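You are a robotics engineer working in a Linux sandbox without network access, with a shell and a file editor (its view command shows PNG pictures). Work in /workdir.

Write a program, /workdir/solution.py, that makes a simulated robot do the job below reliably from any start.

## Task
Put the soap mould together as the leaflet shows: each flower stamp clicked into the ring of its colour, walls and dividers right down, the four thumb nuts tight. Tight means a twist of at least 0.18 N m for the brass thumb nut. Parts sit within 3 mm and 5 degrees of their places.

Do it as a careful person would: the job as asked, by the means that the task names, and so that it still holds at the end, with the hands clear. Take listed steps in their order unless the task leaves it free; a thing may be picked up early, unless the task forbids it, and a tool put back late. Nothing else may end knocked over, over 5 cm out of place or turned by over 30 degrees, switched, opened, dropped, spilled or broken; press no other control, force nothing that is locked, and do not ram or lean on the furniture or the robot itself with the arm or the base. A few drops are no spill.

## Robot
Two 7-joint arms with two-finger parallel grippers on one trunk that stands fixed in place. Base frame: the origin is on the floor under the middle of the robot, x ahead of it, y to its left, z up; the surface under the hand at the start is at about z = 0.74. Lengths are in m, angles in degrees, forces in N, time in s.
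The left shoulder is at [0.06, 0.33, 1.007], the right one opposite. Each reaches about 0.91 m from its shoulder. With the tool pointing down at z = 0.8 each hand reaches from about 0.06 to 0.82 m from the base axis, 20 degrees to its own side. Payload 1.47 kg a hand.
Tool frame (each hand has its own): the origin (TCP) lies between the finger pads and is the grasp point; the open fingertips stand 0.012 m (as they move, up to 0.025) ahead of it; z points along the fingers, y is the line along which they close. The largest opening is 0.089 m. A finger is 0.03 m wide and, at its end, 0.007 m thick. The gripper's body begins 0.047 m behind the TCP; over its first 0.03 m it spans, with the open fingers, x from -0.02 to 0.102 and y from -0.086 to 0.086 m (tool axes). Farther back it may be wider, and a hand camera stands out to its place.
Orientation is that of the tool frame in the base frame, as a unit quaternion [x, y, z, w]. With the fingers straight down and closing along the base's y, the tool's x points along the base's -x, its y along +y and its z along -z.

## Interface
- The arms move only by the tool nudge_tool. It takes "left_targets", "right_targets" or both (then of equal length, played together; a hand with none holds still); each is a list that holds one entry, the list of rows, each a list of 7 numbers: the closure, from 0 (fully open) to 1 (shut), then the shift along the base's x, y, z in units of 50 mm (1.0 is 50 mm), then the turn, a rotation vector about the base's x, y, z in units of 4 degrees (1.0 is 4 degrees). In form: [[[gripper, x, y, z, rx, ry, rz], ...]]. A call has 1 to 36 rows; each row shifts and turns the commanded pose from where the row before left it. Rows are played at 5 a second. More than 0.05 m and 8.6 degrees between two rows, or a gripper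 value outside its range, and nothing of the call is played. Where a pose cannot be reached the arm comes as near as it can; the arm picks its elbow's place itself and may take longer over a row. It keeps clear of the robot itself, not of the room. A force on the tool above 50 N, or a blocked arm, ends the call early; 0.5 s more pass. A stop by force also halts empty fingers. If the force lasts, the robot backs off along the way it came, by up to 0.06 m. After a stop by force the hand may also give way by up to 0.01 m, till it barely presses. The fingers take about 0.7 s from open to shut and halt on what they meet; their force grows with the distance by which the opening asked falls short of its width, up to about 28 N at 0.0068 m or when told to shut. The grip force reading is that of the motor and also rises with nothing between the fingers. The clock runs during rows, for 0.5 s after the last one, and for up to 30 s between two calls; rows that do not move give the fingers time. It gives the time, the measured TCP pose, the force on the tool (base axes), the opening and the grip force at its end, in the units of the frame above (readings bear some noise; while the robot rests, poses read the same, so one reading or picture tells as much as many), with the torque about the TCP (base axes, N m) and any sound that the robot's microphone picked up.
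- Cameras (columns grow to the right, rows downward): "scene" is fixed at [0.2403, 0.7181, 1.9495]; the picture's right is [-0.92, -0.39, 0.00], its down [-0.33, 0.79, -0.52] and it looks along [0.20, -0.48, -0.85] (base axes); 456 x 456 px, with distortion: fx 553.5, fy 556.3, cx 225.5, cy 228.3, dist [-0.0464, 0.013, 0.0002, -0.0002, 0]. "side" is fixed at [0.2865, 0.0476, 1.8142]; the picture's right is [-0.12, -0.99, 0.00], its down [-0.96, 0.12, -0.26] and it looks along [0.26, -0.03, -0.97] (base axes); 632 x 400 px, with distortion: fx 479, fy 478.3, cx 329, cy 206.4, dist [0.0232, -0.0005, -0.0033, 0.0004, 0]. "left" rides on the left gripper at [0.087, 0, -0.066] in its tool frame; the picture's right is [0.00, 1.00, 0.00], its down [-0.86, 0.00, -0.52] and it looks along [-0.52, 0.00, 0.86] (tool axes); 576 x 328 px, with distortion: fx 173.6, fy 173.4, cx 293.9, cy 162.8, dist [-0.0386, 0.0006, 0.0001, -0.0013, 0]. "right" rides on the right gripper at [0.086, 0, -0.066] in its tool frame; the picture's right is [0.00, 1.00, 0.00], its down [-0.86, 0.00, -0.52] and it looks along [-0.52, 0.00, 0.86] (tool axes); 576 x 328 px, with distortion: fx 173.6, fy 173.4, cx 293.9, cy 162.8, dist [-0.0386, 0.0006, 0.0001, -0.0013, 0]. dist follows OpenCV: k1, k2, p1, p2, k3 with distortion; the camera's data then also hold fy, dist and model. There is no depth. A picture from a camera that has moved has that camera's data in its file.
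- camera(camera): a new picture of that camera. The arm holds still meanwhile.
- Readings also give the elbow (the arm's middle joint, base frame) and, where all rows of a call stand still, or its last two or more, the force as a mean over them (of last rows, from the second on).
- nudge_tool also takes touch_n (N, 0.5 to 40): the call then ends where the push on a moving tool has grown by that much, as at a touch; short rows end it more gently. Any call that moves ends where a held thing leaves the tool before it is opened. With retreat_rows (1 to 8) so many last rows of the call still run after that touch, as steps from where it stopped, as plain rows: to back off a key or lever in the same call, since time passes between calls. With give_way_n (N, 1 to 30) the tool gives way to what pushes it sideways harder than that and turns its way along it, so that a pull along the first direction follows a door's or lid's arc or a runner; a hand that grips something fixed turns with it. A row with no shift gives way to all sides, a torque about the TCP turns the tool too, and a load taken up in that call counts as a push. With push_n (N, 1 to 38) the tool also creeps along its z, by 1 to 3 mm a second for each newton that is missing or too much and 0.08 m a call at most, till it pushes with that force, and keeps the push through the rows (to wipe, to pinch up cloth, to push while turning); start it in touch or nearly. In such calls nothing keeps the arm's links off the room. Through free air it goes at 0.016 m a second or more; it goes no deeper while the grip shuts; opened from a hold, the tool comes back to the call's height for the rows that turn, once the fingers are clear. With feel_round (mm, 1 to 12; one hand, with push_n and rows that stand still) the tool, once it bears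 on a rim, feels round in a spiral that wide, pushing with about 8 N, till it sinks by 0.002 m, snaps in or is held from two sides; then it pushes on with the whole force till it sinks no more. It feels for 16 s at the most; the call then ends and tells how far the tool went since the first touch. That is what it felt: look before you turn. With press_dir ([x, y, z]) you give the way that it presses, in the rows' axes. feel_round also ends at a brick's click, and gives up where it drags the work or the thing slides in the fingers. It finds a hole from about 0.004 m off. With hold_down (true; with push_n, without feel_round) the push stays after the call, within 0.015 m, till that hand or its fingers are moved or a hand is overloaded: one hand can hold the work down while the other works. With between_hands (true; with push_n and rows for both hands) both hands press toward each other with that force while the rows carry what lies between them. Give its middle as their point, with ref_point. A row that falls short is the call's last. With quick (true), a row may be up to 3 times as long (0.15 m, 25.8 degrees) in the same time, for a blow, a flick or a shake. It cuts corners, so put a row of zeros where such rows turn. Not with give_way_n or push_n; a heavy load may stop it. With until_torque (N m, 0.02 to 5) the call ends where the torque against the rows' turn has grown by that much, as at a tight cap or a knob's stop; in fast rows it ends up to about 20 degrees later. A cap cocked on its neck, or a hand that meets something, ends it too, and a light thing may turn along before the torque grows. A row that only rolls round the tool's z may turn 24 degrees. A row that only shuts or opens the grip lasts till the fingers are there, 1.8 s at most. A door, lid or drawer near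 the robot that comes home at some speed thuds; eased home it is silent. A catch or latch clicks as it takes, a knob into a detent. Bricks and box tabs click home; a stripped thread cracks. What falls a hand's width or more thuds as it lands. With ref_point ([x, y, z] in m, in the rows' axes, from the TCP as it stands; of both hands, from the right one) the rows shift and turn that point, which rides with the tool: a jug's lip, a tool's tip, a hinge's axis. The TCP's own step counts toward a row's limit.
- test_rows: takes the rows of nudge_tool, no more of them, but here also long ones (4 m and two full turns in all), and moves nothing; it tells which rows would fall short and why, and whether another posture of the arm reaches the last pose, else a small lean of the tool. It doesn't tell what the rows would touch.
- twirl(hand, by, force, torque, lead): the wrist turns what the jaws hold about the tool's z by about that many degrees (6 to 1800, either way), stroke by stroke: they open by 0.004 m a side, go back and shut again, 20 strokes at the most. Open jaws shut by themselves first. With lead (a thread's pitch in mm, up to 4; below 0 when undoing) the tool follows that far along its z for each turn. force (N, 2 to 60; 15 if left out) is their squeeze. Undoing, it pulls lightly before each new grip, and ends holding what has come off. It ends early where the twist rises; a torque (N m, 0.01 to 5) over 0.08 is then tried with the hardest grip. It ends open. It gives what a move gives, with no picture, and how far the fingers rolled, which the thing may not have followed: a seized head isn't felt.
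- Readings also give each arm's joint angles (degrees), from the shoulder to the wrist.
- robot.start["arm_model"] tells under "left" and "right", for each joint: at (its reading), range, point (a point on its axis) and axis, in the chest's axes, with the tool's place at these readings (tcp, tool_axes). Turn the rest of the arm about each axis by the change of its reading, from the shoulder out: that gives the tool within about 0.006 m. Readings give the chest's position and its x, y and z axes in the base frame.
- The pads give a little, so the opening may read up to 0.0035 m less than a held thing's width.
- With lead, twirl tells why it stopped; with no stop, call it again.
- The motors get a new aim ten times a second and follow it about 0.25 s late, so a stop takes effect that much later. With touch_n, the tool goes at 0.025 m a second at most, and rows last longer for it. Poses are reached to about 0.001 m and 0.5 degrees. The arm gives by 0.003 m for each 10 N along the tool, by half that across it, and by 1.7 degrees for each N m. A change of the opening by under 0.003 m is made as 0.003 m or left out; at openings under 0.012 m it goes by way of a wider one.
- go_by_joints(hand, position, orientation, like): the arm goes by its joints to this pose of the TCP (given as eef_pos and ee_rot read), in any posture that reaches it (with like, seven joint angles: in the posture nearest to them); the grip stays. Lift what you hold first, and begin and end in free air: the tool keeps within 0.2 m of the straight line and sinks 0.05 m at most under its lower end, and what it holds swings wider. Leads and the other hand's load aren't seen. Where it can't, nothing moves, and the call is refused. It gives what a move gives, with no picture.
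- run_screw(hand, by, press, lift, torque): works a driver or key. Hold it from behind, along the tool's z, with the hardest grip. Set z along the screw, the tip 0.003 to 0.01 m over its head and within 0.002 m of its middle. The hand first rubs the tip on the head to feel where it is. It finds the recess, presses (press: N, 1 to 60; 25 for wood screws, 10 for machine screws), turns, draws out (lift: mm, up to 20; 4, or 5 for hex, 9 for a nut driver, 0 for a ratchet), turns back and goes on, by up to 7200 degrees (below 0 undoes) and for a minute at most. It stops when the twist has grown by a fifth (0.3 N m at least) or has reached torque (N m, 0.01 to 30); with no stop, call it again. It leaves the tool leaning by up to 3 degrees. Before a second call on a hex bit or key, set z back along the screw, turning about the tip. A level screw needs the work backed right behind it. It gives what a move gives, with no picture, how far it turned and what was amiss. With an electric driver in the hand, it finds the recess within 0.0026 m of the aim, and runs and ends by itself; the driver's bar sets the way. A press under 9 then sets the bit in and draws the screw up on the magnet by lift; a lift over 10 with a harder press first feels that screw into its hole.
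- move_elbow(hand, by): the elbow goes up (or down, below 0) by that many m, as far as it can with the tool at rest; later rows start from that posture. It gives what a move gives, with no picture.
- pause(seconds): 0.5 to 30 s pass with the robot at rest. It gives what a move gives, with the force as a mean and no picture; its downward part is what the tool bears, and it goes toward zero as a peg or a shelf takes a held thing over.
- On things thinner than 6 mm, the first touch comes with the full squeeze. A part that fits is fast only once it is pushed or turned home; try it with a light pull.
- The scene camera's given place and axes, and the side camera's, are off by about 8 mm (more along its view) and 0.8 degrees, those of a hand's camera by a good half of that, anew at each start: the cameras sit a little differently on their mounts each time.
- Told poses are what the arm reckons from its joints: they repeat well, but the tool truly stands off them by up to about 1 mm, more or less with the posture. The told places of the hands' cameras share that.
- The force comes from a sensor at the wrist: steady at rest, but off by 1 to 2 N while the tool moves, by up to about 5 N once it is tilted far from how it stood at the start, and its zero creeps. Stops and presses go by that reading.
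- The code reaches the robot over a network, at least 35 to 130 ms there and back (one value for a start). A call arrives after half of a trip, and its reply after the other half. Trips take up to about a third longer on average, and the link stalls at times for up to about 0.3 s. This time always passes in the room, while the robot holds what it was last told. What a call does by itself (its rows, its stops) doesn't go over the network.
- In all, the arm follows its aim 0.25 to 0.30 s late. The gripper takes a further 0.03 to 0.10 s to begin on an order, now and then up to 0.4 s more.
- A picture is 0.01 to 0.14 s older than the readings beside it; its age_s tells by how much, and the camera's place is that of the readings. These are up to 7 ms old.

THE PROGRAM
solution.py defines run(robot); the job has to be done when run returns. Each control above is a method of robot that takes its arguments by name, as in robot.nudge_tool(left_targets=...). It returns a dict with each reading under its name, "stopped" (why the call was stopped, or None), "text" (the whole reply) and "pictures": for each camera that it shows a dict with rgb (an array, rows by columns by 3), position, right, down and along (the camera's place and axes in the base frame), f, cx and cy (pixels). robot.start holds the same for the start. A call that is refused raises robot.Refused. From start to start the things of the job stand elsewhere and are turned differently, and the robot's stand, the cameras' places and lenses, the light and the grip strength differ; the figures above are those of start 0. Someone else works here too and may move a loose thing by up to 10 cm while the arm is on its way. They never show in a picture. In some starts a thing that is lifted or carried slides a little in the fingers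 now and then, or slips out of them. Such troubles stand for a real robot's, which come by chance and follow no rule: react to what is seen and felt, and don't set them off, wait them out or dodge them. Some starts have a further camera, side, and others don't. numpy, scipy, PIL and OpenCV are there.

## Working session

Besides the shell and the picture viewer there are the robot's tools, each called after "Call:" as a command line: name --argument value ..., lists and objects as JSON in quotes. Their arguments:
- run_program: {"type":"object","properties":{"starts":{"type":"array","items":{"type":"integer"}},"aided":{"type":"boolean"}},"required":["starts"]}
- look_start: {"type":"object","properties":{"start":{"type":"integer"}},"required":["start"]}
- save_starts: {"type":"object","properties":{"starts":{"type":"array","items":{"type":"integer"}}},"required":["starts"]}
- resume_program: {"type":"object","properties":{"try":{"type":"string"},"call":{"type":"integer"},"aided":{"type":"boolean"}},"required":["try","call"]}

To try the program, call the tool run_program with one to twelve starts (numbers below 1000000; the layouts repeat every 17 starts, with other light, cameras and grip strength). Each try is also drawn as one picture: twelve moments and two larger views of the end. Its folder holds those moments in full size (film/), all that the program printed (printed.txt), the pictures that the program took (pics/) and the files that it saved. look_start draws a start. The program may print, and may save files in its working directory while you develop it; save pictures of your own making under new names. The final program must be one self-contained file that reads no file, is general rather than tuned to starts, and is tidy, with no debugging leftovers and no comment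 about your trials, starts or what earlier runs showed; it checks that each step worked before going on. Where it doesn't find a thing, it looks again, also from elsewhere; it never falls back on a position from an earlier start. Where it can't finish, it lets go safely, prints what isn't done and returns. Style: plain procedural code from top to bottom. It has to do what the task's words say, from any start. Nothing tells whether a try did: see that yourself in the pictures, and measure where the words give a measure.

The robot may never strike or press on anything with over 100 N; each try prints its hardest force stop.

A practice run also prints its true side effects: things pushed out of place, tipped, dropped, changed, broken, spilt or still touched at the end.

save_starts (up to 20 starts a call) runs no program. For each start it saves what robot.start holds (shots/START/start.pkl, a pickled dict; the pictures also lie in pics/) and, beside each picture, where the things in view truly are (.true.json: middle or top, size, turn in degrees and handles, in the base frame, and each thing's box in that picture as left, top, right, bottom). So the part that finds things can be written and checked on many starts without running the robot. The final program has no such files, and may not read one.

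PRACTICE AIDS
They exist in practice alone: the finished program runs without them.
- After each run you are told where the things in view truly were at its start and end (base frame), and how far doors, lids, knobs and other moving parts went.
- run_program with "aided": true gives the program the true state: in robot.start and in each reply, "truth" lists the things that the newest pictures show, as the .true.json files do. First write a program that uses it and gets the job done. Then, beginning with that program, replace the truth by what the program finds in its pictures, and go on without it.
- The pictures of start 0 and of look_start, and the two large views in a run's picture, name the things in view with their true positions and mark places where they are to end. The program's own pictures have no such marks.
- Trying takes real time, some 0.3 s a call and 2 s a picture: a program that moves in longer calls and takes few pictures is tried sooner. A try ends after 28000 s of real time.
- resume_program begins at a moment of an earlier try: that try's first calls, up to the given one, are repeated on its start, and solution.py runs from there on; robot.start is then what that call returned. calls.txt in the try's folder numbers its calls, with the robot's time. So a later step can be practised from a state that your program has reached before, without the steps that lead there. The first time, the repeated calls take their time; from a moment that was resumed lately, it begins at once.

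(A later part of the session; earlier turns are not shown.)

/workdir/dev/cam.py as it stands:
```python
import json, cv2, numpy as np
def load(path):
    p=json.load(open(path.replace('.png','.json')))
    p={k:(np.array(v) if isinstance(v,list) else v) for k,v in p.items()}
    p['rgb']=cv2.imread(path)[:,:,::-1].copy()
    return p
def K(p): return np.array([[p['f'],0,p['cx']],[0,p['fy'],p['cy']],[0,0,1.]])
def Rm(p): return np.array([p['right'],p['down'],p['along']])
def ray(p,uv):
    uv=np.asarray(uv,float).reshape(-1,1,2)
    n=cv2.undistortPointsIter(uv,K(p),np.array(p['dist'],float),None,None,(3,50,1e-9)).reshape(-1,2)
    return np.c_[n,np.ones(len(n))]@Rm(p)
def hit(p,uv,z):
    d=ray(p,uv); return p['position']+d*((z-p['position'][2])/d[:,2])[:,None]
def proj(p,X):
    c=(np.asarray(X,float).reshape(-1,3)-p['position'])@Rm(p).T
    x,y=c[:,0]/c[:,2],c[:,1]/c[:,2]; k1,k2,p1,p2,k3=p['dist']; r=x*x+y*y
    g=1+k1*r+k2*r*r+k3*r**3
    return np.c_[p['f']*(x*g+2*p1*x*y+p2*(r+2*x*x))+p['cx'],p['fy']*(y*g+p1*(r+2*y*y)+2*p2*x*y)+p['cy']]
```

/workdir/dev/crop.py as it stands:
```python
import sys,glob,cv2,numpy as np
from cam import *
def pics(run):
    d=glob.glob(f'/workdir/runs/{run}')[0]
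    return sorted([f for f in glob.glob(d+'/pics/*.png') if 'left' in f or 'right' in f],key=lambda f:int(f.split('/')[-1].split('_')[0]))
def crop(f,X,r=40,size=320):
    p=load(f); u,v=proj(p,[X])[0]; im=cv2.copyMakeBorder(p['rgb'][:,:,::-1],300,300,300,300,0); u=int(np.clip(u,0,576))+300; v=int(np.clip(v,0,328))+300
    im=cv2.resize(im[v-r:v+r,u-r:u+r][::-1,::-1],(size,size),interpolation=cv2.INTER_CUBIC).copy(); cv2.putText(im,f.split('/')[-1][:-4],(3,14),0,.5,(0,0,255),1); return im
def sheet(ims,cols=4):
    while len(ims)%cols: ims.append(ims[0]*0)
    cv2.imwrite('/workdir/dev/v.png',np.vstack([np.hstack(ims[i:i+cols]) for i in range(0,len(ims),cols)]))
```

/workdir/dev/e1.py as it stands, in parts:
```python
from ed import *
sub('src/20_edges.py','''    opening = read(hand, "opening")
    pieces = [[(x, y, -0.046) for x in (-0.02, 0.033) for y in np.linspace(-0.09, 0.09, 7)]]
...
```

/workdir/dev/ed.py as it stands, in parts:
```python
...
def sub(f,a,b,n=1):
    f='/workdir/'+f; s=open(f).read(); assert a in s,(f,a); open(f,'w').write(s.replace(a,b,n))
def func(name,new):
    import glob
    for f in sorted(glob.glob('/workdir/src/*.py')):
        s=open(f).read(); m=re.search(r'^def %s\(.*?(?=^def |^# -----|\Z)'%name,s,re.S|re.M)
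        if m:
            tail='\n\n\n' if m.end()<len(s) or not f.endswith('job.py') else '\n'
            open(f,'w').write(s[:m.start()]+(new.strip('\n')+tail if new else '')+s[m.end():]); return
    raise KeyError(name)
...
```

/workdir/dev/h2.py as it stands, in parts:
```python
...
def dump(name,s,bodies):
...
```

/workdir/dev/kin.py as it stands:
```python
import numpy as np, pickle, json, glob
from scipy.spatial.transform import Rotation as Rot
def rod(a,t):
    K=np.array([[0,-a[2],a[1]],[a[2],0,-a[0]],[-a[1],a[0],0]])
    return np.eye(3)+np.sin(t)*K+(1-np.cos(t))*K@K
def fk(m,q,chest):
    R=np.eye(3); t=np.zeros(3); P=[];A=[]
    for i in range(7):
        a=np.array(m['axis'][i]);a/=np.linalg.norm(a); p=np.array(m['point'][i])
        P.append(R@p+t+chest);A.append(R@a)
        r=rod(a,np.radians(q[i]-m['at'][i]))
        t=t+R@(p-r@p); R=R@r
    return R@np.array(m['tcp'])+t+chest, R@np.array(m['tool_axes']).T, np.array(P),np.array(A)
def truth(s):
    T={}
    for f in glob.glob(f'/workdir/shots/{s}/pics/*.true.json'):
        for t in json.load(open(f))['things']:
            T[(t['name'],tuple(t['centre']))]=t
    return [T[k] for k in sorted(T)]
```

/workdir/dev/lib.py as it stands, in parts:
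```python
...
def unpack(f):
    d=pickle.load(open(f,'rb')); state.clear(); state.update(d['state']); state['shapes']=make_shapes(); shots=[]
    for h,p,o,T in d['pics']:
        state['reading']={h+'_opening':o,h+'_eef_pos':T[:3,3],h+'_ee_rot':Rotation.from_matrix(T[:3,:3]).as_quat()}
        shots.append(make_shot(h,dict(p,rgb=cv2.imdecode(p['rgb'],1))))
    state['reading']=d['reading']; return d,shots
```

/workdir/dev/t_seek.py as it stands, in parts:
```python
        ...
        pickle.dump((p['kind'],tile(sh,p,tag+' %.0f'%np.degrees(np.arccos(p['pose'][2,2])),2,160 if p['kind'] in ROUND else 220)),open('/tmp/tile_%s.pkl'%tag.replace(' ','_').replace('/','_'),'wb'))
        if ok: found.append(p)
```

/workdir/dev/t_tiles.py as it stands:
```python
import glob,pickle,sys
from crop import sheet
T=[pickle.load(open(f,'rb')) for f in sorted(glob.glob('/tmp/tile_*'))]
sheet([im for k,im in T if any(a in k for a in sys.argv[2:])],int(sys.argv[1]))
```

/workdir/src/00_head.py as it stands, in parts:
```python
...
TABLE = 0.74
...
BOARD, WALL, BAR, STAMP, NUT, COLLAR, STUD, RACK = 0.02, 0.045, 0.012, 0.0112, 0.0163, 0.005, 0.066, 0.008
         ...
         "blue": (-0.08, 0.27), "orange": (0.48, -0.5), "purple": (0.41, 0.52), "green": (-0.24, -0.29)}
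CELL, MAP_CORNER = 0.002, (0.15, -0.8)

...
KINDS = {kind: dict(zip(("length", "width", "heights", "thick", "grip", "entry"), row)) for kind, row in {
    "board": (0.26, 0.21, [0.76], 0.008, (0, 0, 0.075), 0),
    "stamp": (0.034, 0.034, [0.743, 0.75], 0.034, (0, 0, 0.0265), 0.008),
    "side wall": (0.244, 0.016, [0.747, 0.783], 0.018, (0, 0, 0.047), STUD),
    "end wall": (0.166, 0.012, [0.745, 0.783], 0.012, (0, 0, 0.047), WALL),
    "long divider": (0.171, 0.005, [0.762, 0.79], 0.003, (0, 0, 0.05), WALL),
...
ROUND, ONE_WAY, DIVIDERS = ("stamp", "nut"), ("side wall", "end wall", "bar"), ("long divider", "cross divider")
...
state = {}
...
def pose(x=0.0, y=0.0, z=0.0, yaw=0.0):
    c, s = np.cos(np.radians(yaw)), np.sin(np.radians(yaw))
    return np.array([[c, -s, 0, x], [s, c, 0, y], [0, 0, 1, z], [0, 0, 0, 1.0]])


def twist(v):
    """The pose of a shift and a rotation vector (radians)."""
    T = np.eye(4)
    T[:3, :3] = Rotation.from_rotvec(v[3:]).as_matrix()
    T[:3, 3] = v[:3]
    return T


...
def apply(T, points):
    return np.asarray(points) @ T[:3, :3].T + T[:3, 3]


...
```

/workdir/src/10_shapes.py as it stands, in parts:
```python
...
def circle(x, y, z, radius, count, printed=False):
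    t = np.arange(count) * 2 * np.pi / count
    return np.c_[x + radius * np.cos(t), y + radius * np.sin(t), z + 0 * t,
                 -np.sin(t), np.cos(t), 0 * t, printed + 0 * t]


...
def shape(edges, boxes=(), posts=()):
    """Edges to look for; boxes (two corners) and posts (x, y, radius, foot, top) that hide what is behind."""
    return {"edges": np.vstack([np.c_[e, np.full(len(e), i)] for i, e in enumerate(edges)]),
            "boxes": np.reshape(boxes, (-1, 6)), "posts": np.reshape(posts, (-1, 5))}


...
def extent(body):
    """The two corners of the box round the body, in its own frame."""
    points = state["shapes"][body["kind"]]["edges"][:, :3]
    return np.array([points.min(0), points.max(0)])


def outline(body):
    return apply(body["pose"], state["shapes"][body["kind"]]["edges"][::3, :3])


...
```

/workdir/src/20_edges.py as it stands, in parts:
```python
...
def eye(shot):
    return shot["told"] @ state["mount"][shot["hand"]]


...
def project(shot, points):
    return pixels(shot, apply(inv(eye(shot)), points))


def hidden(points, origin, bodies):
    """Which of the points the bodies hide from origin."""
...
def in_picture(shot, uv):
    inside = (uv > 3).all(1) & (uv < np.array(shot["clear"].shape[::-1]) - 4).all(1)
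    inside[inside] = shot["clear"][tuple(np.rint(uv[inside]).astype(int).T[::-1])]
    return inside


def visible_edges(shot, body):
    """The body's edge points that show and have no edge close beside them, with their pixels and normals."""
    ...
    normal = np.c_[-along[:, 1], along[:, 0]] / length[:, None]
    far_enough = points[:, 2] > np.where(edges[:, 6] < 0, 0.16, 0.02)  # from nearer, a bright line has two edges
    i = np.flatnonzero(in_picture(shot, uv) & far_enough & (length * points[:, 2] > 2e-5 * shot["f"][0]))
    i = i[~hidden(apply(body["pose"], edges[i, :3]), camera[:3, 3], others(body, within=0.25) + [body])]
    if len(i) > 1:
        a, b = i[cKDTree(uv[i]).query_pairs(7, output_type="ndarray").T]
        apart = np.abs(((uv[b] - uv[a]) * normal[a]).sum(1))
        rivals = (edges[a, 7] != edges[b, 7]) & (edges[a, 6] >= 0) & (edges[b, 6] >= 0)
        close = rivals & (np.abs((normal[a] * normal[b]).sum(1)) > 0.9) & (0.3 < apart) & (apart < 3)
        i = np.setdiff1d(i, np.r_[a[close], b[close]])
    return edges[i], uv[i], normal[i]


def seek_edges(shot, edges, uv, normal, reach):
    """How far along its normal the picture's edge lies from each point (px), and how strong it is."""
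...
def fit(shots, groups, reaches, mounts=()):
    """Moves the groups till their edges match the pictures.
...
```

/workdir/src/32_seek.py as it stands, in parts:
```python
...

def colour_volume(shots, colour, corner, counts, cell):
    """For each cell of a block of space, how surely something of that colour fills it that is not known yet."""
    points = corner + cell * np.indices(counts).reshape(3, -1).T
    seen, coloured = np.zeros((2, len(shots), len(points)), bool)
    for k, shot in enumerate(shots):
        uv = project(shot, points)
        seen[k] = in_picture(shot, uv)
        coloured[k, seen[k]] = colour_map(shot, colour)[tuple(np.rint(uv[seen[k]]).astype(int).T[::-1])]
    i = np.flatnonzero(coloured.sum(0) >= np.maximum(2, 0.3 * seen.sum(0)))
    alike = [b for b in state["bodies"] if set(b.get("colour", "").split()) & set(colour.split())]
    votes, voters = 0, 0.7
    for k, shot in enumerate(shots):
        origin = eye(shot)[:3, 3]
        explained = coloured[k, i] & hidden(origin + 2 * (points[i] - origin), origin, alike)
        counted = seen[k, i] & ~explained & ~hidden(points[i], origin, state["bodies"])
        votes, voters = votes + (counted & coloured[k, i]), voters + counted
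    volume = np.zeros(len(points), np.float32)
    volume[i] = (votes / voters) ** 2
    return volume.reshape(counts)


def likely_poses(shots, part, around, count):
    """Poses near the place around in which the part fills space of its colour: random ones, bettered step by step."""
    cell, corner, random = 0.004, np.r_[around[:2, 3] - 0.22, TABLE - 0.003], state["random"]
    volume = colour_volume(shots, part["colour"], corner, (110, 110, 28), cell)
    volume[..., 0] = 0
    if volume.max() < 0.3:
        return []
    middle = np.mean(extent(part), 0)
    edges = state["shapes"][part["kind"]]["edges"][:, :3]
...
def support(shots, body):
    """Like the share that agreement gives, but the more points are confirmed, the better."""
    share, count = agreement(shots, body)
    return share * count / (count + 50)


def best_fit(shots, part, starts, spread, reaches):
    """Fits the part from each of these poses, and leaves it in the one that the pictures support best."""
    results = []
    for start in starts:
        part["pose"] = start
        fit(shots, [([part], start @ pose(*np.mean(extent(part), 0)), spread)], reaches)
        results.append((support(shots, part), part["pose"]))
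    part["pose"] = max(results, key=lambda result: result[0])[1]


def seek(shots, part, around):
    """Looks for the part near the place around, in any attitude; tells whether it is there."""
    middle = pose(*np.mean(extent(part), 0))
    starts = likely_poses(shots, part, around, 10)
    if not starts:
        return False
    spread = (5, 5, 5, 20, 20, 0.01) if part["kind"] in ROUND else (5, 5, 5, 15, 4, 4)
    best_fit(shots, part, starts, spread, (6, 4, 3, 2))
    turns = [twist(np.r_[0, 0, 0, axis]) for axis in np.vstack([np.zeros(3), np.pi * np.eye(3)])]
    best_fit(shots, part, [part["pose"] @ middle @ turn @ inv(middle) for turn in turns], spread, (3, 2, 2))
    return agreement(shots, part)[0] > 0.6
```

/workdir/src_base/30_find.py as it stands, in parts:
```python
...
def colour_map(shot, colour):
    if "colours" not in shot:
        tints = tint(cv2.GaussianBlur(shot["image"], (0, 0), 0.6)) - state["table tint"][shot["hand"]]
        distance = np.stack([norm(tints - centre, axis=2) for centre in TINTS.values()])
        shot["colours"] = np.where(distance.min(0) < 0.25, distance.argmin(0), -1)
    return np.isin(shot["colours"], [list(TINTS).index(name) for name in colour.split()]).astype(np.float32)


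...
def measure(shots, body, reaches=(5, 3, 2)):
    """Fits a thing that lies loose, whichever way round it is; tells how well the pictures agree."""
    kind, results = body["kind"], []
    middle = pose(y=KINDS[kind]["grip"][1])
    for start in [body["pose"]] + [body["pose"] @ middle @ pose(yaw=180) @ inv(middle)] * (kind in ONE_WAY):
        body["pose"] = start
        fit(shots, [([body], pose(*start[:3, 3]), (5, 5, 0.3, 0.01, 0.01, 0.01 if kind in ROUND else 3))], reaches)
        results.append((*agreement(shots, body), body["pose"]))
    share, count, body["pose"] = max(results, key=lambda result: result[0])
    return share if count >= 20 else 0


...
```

View /workdir/dev/v.png

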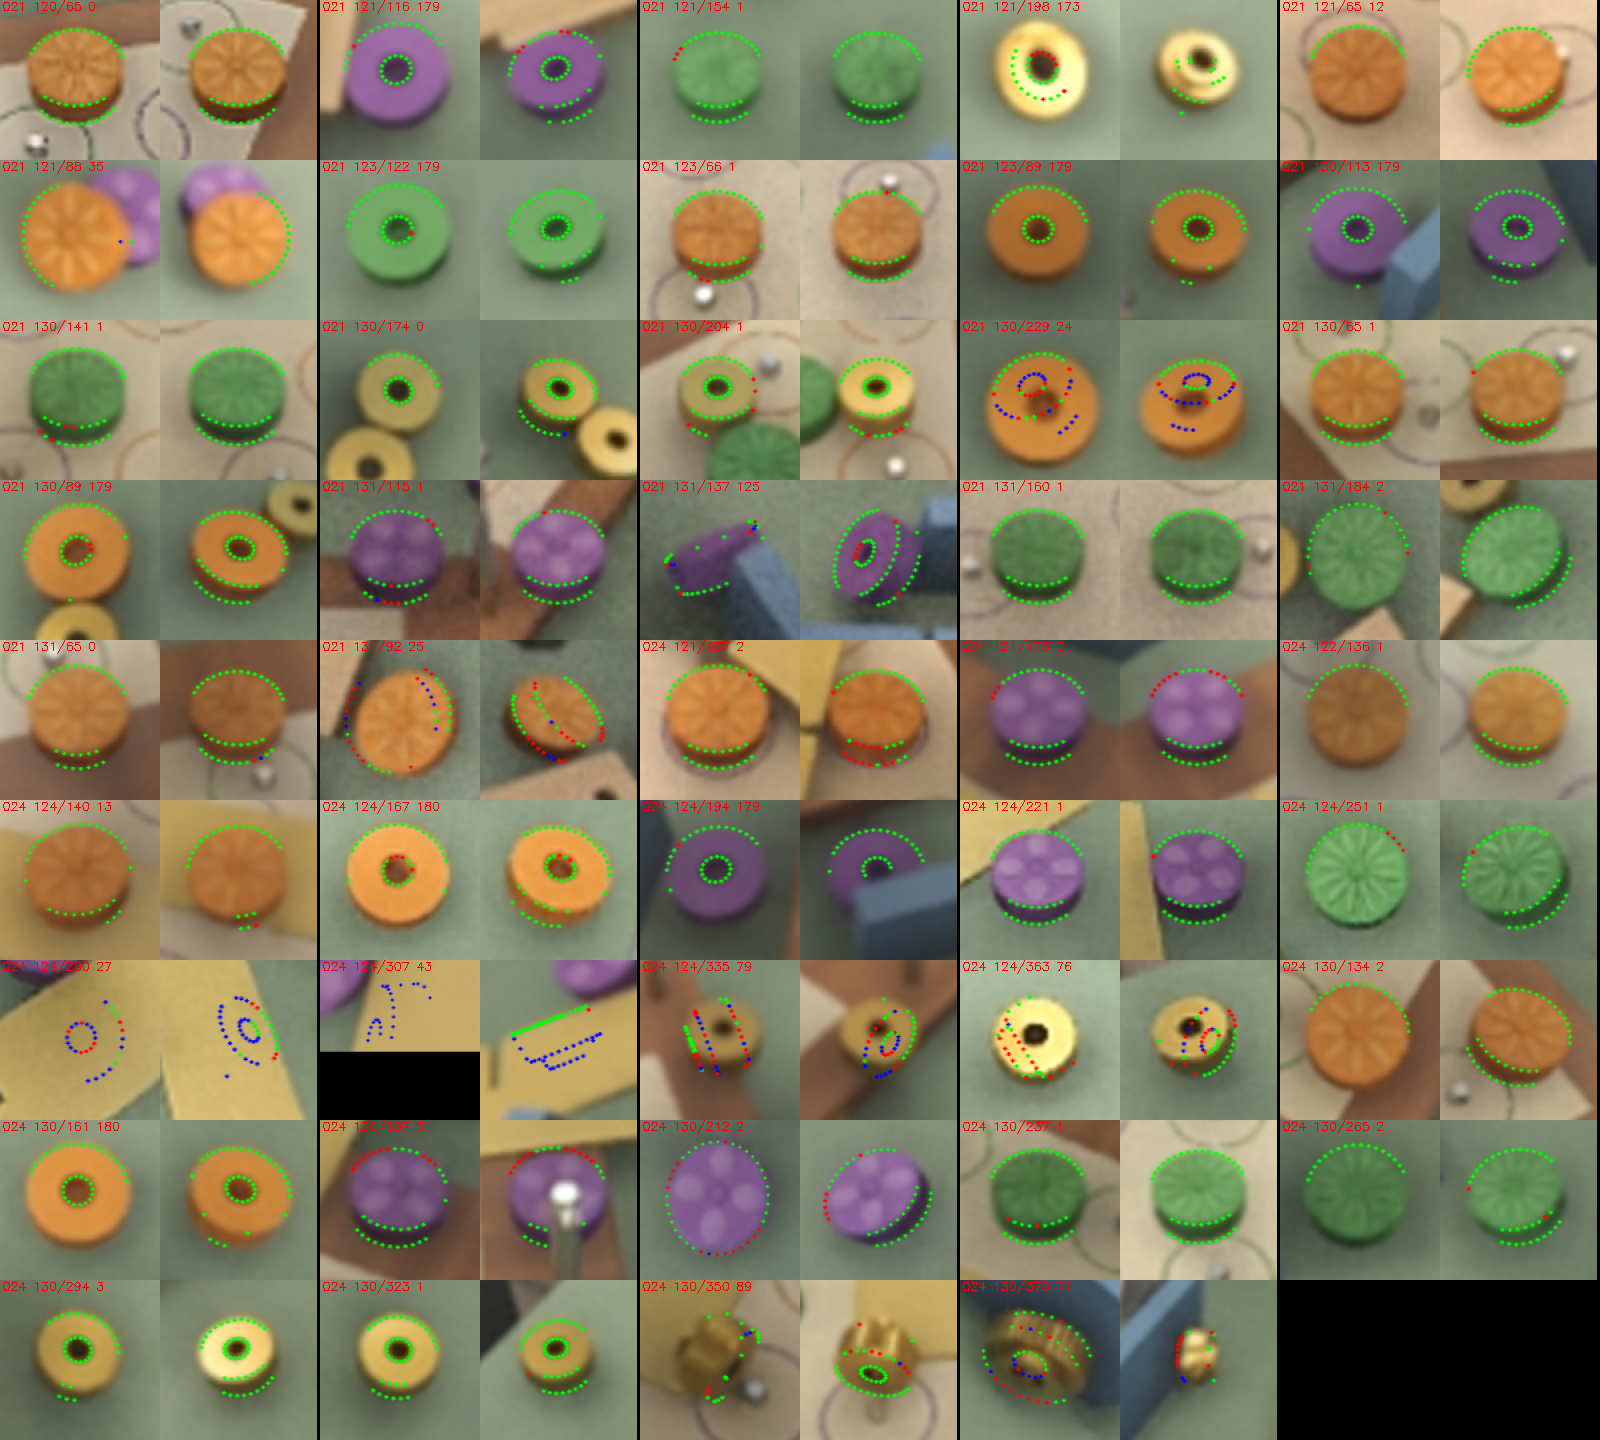

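```bash
cd /workdir/dev && python3 - <<'E'
from ed import *
func('colour_volume','''
def colour_volume(shots, colour, cells):
    """For each cell of a block of space, how surely something of that colour fills it that is not known yet."""
    points = cells.reshape(-1, 3)
    seen, coloured = np.zeros((2, len(shots), len(points)), bool)
    for k, shot in enumerate(shots):
        uv = project(shot, points)
        seen[k] = in_picture(shot, uv)
        coloured[k, seen[k]] = colour_map(shot, colour)[tuple(np.rint(uv[seen[k]]).astype(int).T[::-1])]
    i = np.flatnonzero(coloured.sum(0) >= np.maximum(2, 0.3 * seen.sum(0)))
    alike = [b for b in state["bodies"] if set(b.get("colour", "").split()) & set(colour.split())]
    votes, voters = 0, 0.7
    for k, shot in enumerate(shots):
        origin = eye(shot)[:3, 3]
        explained = coloured[k, i] & hidden(origin + 2 * (points[i] - origin), origin, alike)
        counted = seen[k, i] & ~explained & ~hidden(points[i], origin, state["bodies"])
        votes, voters = votes + (counted & coloured[k, i]), voters + counted
    volume = np.zeros(len(points))
    volume[i] = (votes / voters) ** 2 * (points[i, 2] > TABLE)
    return volume.reshape(cells.shape[:3])
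''')
func('likely_poses','''
def likely_poses(part, volume, corner):
    """Distinct poses in which the part fills the volume: random ones, bettered step by step."""
    random, long = state["random"], part["kind"] not in ROUND
    edges = state["shapes"][part["kind"]]["edges"][:, :3] - middle(part)
    inner = 0.92 * random.choice(edges, 70)
    probes, weights = np.vstack([inner, inner + 0.011 * inner / np.abs(inner).max(0)]), np.repeat([1, -0.8], 70)
    cells = random.choice(volume.size, 20000 if long else 1500, p=volume.ravel() ** 4 / (volume ** 4).sum())
    places = corner + VOXEL * np.transpose(np.unravel_index(cells, volume.shape))
    tries = np.c_[places, random.uniform(-1, 1, places.shape) * (np.pi, 0.4 * long, np.pi)]
    scores = np.zeros(len(tries))
    for i, step in enumerate(np.geomspace(0.008, 0.001, 120)):
        change = random.normal(0, step, tries.shape) * (random.random(tries.shape) < 0.6)
        new = tries + change * (1, 1, 1, 10 * long, 10 * long, 60 * long)
        cloud = Rotation.from_euler("ZYX", new[:, 3:]).as_matrix() @ probes.T + (new[:, :3] - corner)[:, :, None]
        score = map_coordinates(volume, cloud.transpose(1, 0, 2) / VOXEL, order=1) @ weights
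        tries[score > scores], scores = new[score > scores], np.maximum(score, scores)
        best = np.argsort(-scores)[:1500 if i < 20 else 300]
        tries, scores = tries[best], scores[best]
    found, clouds = [], []
    for guess in tries:
        T = twist(np.r_[guess[:3], Rotation.from_euler("ZYX", guess[3:]).as_rotvec()])
        if all(cloud.query(apply(T, edges))[0].mean() > (0.005 if long else 0.0028) for cloud in clouds):
            found.append(T @ pose(*-middle(part)))
            clouds.append(cKDTree(apply(T, edges)))
    return found[:10 if long else 50]
''')
func('seek','''
def seek(shots, part, around):
    """Looks for the part near the pose around, in any attitude; tells whether it is there."""
    corner = np.r_[around[:2, 3] - 0.22, TABLE - 0.003]
    cells = corner + VOXEL * np.moveaxis(np.indices((110, 110, 28)), 0, 3)
    volume = colour_volume(shots, part["colour"], cells)
    spread = (5, 5, 5, 20, 20, 0.01) if part["kind"] in ROUND else (5, 5, 5, 15, 4, 4)
    for _ in range(4):
        if volume.max() < 0.3:
            break
        best_fit(shots, part, likely_poses(part, volume, corner), spread, (6, 4, 3, 2))
        flips = [pose(*middle(part)) @ np.diag([x, y, x * y, 1]) @ pose(*-middle(part)) for x in (1, -1) for y in (1, -1)]
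        if best_fit(shots, part, [part["pose"] @ flip for flip in flips], spread, (3, 2, 2)) > 0.55:
            return True
        volume[(np.abs(apply(inv(part["pose"]), cells) - middle(part)) < np.ptp(extent(part), axis=0) / 2 + 0.02).all(3)] = 0
    return False
''')
func('best_fit','''
def best_fit(shots, part, starts, spread, reaches):
    """Fits the part from each of these poses and leaves it in the best; tells how well the pictures support that."""
    results = []
    for start in starts:
        part["pose"] = start
        fit(shots, [([part], start @ pose(*middle(part)), spread)], reaches)
        results.append((support(shots, part), part["pose"]))
    best, part["pose"] = max(results, key=lambda result: result[0])
    return best
''')
sub('src/10_shapes.py','def outline(body):','''def middle(body):
    return extent(body).mean(0)


def outline(body):''')
sub('src/00_head.py','CELL, MAP_CORNER = 0.002, (0.15, -0.8)','CELL, VOXEL, MAP_CORNER = 0.002, 0.004, (0.15, -0.8)')
sub('src/30_find.py','''    middle = pose(y=KINDS[kind]["grip"][1])
    for start in [body["pose"]] + [body["pose"] @ middle @ pose(yaw=180) @ inv(middle)] * (kind in ONE_WAY):''','''    for start in [body["pose"]] + [body["pose"] @ pose(y=2 * middle(body)[1], yaw=180)] * (kind in ONE_WAY):''')
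sub('src/20_edges.py','(apart < 3)','(apart < (1.8 if body["kind"] == "nut" else 3))')
sub('dev/t_seek.py',"if ok: found.append(p)","if ok: found.append(p)\n        pickle.dump((ok,p,found),open('/tmp/found_%s.pkl'%tag.replace(' ','_').replace('/','_'),'wb'))")
E
rm -f /tmp/tile_*; export OMP_NUM_THREADS=1; python3 t_seek.py '021_*' > /tmp/a.txt 2>&1 & python3 t_seek.py '024_*' > /tmp/b.txt 2>&1; wait; cat /tmp/a.txt /tmp/b.txt | grep "nut\|False\|True 0.[567]\|Error"; python3 t_tiles.py 4 nut
```

```text
021 121/198 nut True 0.87/254 tilt 178 low 738.9 moved 128 err 1000.0 t3.9
021 130/174 nut True 0.96/253 tilt 1 low 739.2 moved 74 err 1000.0 t4.7
021 130/204 nut True 0.94/291 tilt 1 low 759.2 moved 12 err 1000.0 t4.8
021 130/229 nut False 0.29/307 tilt 25 low 744.2 moved 69 err 1000.0 t5.6
024 124/280 nut False 0.40/218 tilt 97 low 719.4 moved 165 err 1000.0 t18.7
024 124/307 nut True 0.85/278 tilt 177 low 738.6 moved 68 err 1000.0 t9.1
024 124/335 nut True 0.84/309 tilt 0 low 759.5 moved 7 err 1000.0 t4.3
024 124/363 nut True 0.98/281 tilt 2 low 739.1 moved 70 err 1000.0 t4.3
024 130/187 stamp True 0.79/213 tilt 6 low 758.7 moved 8 err 1.3 t4.3
024 130/294 nut True 0.96/298 tilt 2 low 738.7 moved 80 err 1000.0 t4.9
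024 130/323 nut True 0.99/290 tilt 1 low 739.2 moved 42 err 1000.0 t4.8
024 130/350 nut True 0.72/263 tilt 89 low 760.9 moved 50 err 1000.0 t5.4
024 130/378 nut False 0.46/150 tilt 108 low 751.7 moved 223 err 1000.0 t17.7
```

View /workdir/dev/v.png

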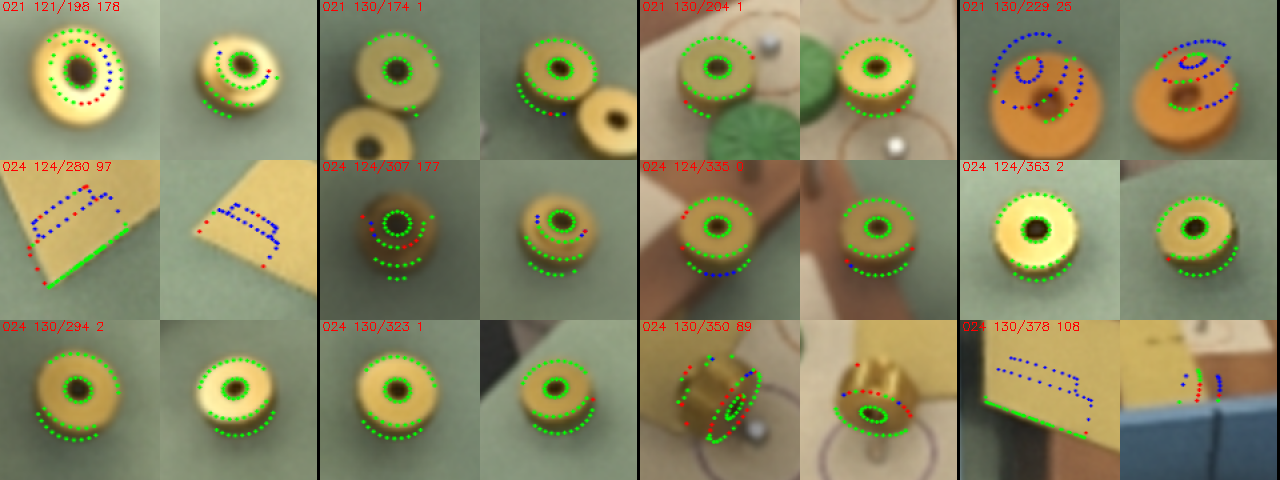

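```bash
cd /workdir/dev && cat > t8.py <<'E'
from lib import *
S=[]
for f in sorted(glob.glob('/tmp/found_*')):
    ok,p,found=pickle.load(open(f,'rb'))
    if ok and p['kind']=='nut':
        r,s,n=f[11:-4].split('_'); d,sh=unpack(f'/workdir/runs/{r}_start{s}/drop{n}.pkl'); state['bodies']=state['bodies']+found; S.append((dict(state),sh,p))
def ev(v):
    R,r,C,H,h=np.array(v)/1000
    form=shape([circle(0,0,z,R,32) for z in (C,H)]+[circle(0,0,0,r,24)]+[circle(0,0,z,h,16) for z in (0,H)],posts=[(0,0,R,C,H),(0,0,r,0,C)])
    out=[];lows=[]
    for st,sh,p in S:
        state.clear(); state.update(st); state['shapes']['nut']=form; T=p['pose']
        fit(sh,[([p],T,(5,5,5,20,20,.01))],(3,2,2)); e=[]
        for s in sh:
            E,uv,n=visible_edges(s,p)
            if len(uv): o,g=seek_edges(s,E,uv,n,2); e+=list(np.where(g>5,np.exp(-(o/.5)**2),0))
        out.append(np.mean(e)); lows.append(outline(p)[:,2].min()*1000); p['pose']=T
    return np.mean(out),np.array(out),np.array(lows)
v=[12.5,8.5,5,16.3,4.2]; best=ev(v); print(v,*best)
for step in (.6,.6,.3,.3,.15):
    for D in ([1,0,0,0,0],[0,1,0,0,0],[0,0,1,0,0],[0,0,1,1,0],[0,0,0,0,1]):
        for sg in (1,-1):
            w=np.array(v)+sg*step*np.array(D); r=ev(w)
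            if r[0]>best[0]: v,best=w,r; break
    print(v,*best)
E
OMP_NUM_THREADS=1 python3 t8.py; python3 t_tiles.py 3 divider wall
```

```text
[12.5, 8.5, 5, 16.3, 4.2] 0.7166130921968766 [0.65 0.81 0.76 0.63 0.7  0.82 0.76 0.81 0.51] [738.94 739.17 759.15 738.58 759.45 739.11 738.7  739.18 760.89]
[12.5  9.1  5.6 16.3  4.2] 0.7292589368254958 [0.65 0.82 0.79 0.67 0.76 0.82 0.77 0.81 0.48] [739.42 739.23 759.23 739.28 759.49 739.14 738.76 739.23 760.9 ]
[12.5  9.7  6.2 16.3  4.2] 0.7378218231471378 [0.61 0.83 0.83 0.66 0.79 0.83 0.79 0.84 0.47] [739.23 739.25 759.24 739.55 759.49 739.15 738.76 739.25 761.08]
[12.5 10.   6.2 16.3  4.2] 0.7460933087725867 [0.61 0.86 0.83 0.65 0.79 0.84 0.81 0.87 0.45] [738.94 739.26 759.23 739.17 759.49 739.15 738.8  739.24 761.18]
[12.5 10.3  6.2 16.3  4.2] 0.7484470473503857 [0.58 0.86 0.84 0.65 0.78 0.88 0.83 0.87 0.45] [738.95 739.26 759.23 738.97 759.48 739.17 738.79 739.24 761.19]
[12.5  10.3   6.05 16.15  4.2 ] 0.7484896475301605 [0.59 0.85 0.84 0.65 0.79 0.88 0.83 0.87 0.45] [739.01 739.4  759.38 739.07 759.64 739.32 738.93 739.39 761.18]
```

View /workdir/dev/v.png

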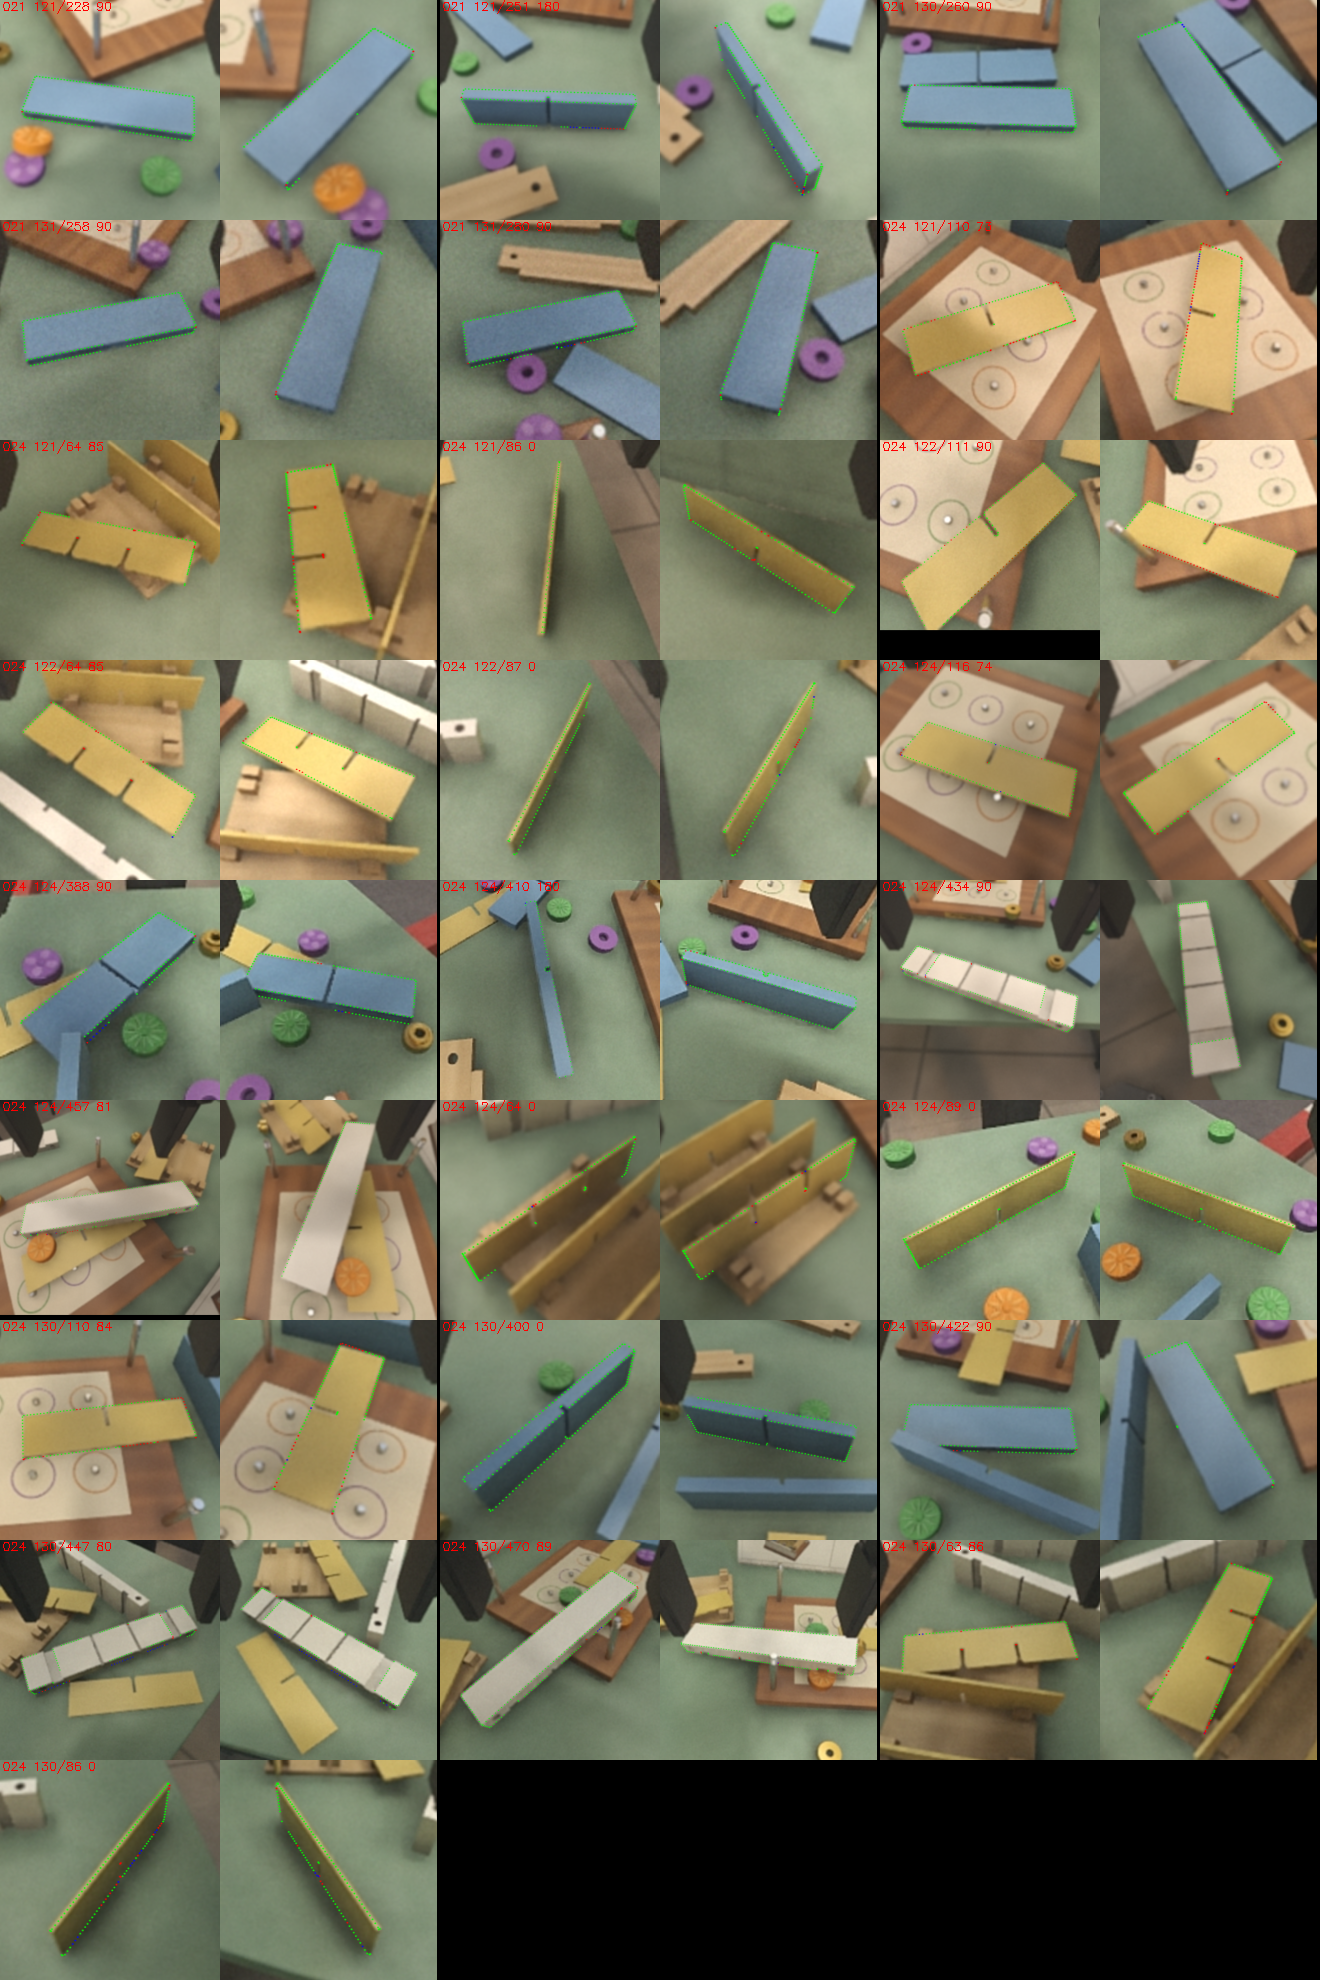

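```bash
cd /workdir/dev && cat > t8.py <<'E'
from lib import *
for f in sorted(glob.glob('/tmp/found_*')):
    ok,p,found=pickle.load(open(f,'rb'))
    if ok and p['kind'] not in('bar',):
        r,s,n=f[11:-4].split('_'); d,sh=unpack(f'/workdir/runs/{r}_start{s}/drop{n}.pkl'); state['bodies']=state['bodies']+found; T=p['pose']
        v=[best_fit(sh,p,[T@pose(*middle(p))@np.diag([x,y,x*y,1])@pose(*-middle(p))],(5,5,5,15,4,4),(3,2,2)) for x in (1,-1) for y in (1,-1)]
        print(p['kind'][:5],'%.3f'%((min(v[0],v[2])-max(v[1],v[3])) if 'wall' in p['kind'] else min(v[0],v[3])-max(v[1],v[2])),end=' | ')
ims=[]
for f in ('024_start122/drop64','024_start121/drop64','024_start130/drop447'):
    d,sh=unpack(f'/workdir/runs/{f}.pkl'); R=[b for b in state['bodies'] if b['kind']=='rack'][0]['pose']
    s=min(sh,key=lambda s:norm((s['told']-R)[:2,3]))
    x,y=np.meshgrid(*[np.arange(500)*.0004-.1]*2); uv=project(s,apply(R,np.c_[x.ravel(),y.ravel(),0*x.ravel()+.018])).reshape(500,500,2).astype(np.float32)
    im=cv2.remap(s['image'],uv,None,cv2.INTER_CUBIC).clip(0,255).astype(np.uint8)[:,:,::-1].copy(); im[::25,::25]=(255,0,0); im[::25,1::25]=(255,0,0); im[250]=im[:,250]=(255,0,0); ims.append(im)
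cv2.imwrite('v.png',np.hstack(ims))
E
OMP_NUM_THREADS=1 python3 t8.py
```

```text
stamp 0.076 | stamp 0.074 | stamp 0.121 | nut 0.248 | end w 0.008 | end w 0.014 | stamp 0.072 | stamp 0.069 | stamp 0.041 | stamp 0.082 | stamp 0.026 | stamp 0.038 | stamp 0.084 | nut 0.372 | nut 0.452 | end w 0.013 | stamp 0.082 | stamp 0.048 | stamp 0.026 | stamp -0.002 | stamp 0.094 | stamp 0.069 | end w 0.008 | end w 0.005 | stamp 0.112 | stamp 0.115 | cross 0.061 | stamp 0.056 | stamp 0.013 | long  0.089 | cross 0.079 | cross 0.084 | stamp 0.103 | long  0.063 | cross 0.111 | cross 0.064 | stamp 0.135 | stamp 0.021 | stamp 0.083 | stamp 0.029 | stamp 0.040 | nut 0.262 | nut 0.389 | nut 0.345 | end w 0.001 | end w 0.029 | side  0.020 | side  0.201 | long  0.100 | cross 0.066 | cross 0.070 | stamp 0.076 | stamp 0.042 | stamp 0.005 | stamp 0.021 | stamp 0.072 | stamp 0.082 | nut 0.430 | nut 0.480 | nut 0.237 | end w 0.015 | end w 0.007 | side  0.042 | side  0.143 | long  0.160 | cross 0.103 | 
```

View /workdir/dev/v.png

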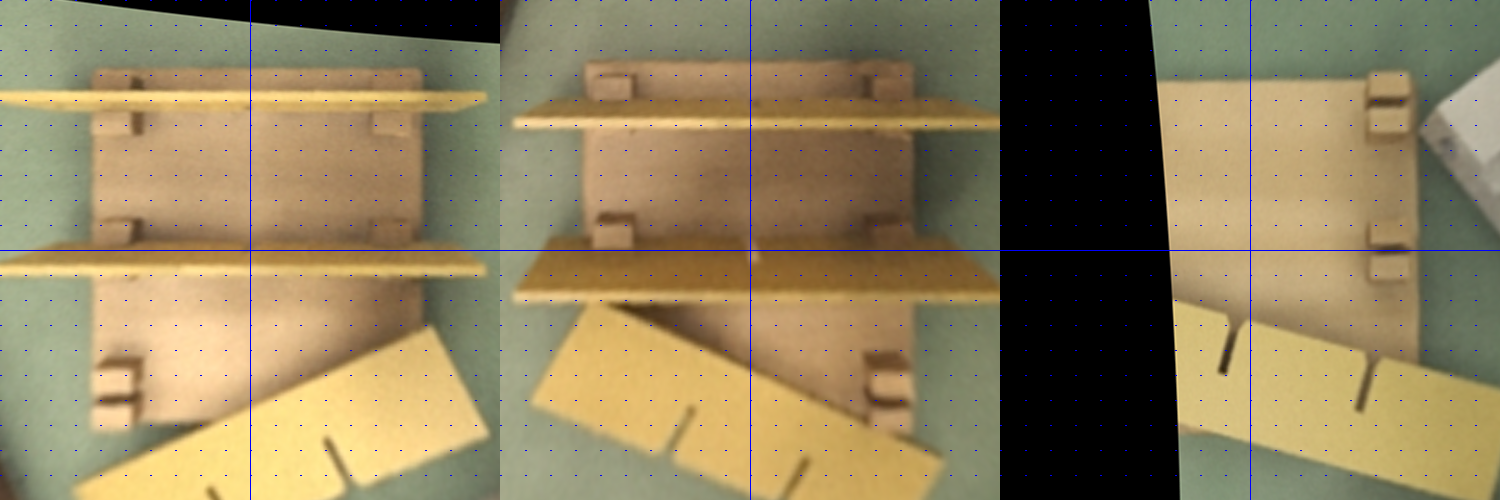

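```bash
cd /workdir/dev && cat > t8.py <<'E'
from lib import *
for f in sorted(glob.glob('/tmp/found_*')):
    ok,p,found=pickle.load(open(f,'rb'))
    if ok and p['kind']=='stamp':
        r,s,n=f[11:-4].split('_'); d,sh=unpack(f'/workdir/runs/{r}_start{s}/drop{n}.pkl'); o=[]
        for shot in sh:
            origin=apply(inv(p['pose']),eye(shot)[:3,3]); z=STAMP*(origin[2]>0)
            a,b=(cv2.remap(shot['image'],np.float32(project(shot,apply(p['pose'],circle(0,0,z,r,12)[:,:3])))[None],None,1).mean() for r in (.002,.009))
            if abs(origin[2])/norm(origin)>.5: o.append(a/b)
        print(p['colour'][0],'%3.0f'%np.degrees(np.arccos(p['pose'][2,2])),'%.2f-%.2f'%(min(o),max(o)),end=' | ')
E
OMP_NUM_THREADS=1 python3 t8.py
```

```text
o   0 0.87-0.92 | p 179 0.48-0.57 | g   1 0.89-0.96 | o  12 0.90-0.93 | o  35 0.91-0.96 | g 179 0.39-0.51 | o   1 0.89-0.92 | o 179 0.43-0.53 | p 179 0.39-0.57 | g   1 0.90-0.93 | o   1 0.91-0.94 | o 179 0.40-0.56 | p   0 0.85-0.90 | p  55 0.52-0.63 | g   1 0.83-0.95 | g   2 0.90-0.96 | o   0 0.90-0.93 | o   1 0.90-0.96 | o   2 0.91-0.94 | p   2 0.87-0.93 | o   1 0.89-0.93 | o  13 0.89-0.94 | o 180 0.42-0.52 | p 179 0.49-0.60 | p   1 0.86-0.88 | g   1 0.85-0.91 | o   2 0.91-0.94 | o 180 0.37-0.56 | p   6 0.85-1.44 | p   2 0.86-1.08 | g   1 0.87-0.92 | g   2 0.87-0.93 | 
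```

```bash
cd /workdir && python3 - <<'E'
import re,glob,numpy as np
for f in sorted(glob.glob('runs/020_*/printed.txt')):
    seen=False
    for l in open(f):
        if '== FIT' in l: seen=False
        m=re.search(r'^(#\d+).*\| (.*?) \[(.*?)\] (\S+)/(\d+)',l)
        if m and not seen:
            seen=True; v=np.array(m.group(3).split(),float); k=m.group(2)
            if np.abs(v[:3]).max()>1.5 or np.abs(v[3:]).max()>1.2 or float(m.group(4))<.75: print(f[14:17],m.group(1),k,v,m.group(4),m.group(5))
E
grep -h -A1 "bear 10" runs/020_start100/printed.txt | head -8 | cut -c1-220
```

```text
100 #205 stamp [-0.6  0.1  0.6 -0.   0.   0. ] 0.67 24
100 #501 cross divider [-1.2  0.8  1.   0.2  0.5 -0.2] 0.53 172
101 #514 long divider [ 1.6 -0.9  1.4 -0.1  0.  -0.2] 0.74 170
101 #587 cross divider [-0.3  0.4  1.7 -0.  -0.2 -0. ] 0.82 182
101 #801 nut [-0.1  1.8  0.2 -0.1 -0.  -0. ] 1.00 35
102 #183 stamp [-0.3 -0.9  1.  -0.   0.  -0. ] 0.70 27
102 #285 stamp [-0.4 -1.  -0.7 -0.  -0.  -0. ] 0.74 31
102 #427 end wall [-1.9 -0.7  0.5 -0.   0.3  0. ] 0.91 67
102 #564 long divider [ 0.5  0.6  1.2  0.1  0.1 -0.2] 0.71 167
102 #638 cross divider [-0.1 -0.6  1.7  0.1  0.3 -0.1] 0.85 178
102 #912 nut [-0.7 -1.  -0.9 -0.   0.   0. ] 0.45 33
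103 #517 cross divider [-3.6  0.3 -3.7  0.1  4.3 -0.2] 0.83 169
103 #592 bar [-1.1 -0.6 -2.9 -0.2 -0.3  0. ] 0.98 121
104 #104 stamp [-0.1 -0.5  0.  -0.  -0.   0. ] 0.62 8
104 #137 stamp [-0. -0.  0. -0.  0.  0.] 0.00 0
104 #267 stamp [-0.6  0.4 -0.4  0.1  0.  -0. ] 0.74 47
104 #486 long divider [-0.3  0.6  1.3  0.1  0.2 -0.1] 0.68 170
105 #334 stamp [ 0.5  1.1  1.7 -0.1  0.  -0. ] 0.90 20
105 #475 end wall [-0.9 -0.1 -4.  -0.   0.2  0. ] 0.97 38
105 #506 end wall [-1.4 -0.2 -1.6  0.   1.6 -0.2] 0.93 42
105 #544 long divider [1.  0.5 1.8 0.3 0.3 0. ] 0.82 177
105 #582 cross divider [-0.7 -0.7  0.2 -0.1 -0.1 -0.4] 0.70 151
106 #144 stamp [ 0.   0.1  0.1 -0.  -0.  -0. ] 0.69 16
106 #247 stamp [ 0.4  0.3  0.3 -0.  -0.  -0. ] 0.72 18
107 #600 long divider [ 1.4 -0.1  1.6  0.2 -0.2  0.2] 0.85 202
107 #672 cross divider [ 0.2 -0.5  1.6 -0.  -0.   0.1] 0.86 194
107 #785 nut [ 0.1 -0.3  1.6  0.   0.  -0. ] 0.90 31
108 #252 stamp [-0.6  0.9  0.6 -0.  -0.   0. ] 0.68 22
109 #161 stamp [ 0.3 -0.   0.  -0.   0.  -0. ] 0.69 16
109 #567 cross divider [ 5.9  1.6  1.5  0.1 -0.1  0.7] 0.67 156
110 #687 nut [ 0.1  0.   1.7  0.   0.  -0. ] 0.94 36
111 #534 long divider [ 1.6 -0.6 -0.8 -0.1  0.1 -0.1] 0.85 179
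111 #694 nut [ 0.3 -1.6  1.2  0.  -0.1 -0. ] 0.97 32
111 #745 nut [ 1.3 -0.6  2.2  0.   0.   0. ] 0.93 27
#80 t192    bear 10 floor781.4 end (520.4 -25.2 787.8 y-102.2) side2.8 n9 796.2:0 792.3:0 788.7:0 787.7:5 787.7:8 787.7:8 787.6:10 787.6:13 787.8:1
#90 t202    ! nudge_tool (519.7 -25.3 797.7 y-102.2) o0.0 heard: snap
--
#115 t242    bear 10 floor781.0 end (532.3 27.8 788.2 y-102.3) side3.1 n9 796.0:-0 792.0:-0 787.8:0 787.3:6 787.3:7 787.3:8 787.3:9 787.3:10 788.2:-0
#125 t252    ! nudge_tool (532.1 28.4 798.1 y-102.3) o0.0 heard: snap
--
#149 t284    bear 10 floor782.4 end (610.5 11.7 788.8 y-102.0) side1.3 n9 796.6:0 793.7:1 789.5:1 788.8:4 788.7:7 788.7:8 788.7:9 788.6:12 788.8:1
#160 t294    ! nudge_tool (609.5 11.7 798.1 y-102.0) o0.0 heard: snap
```

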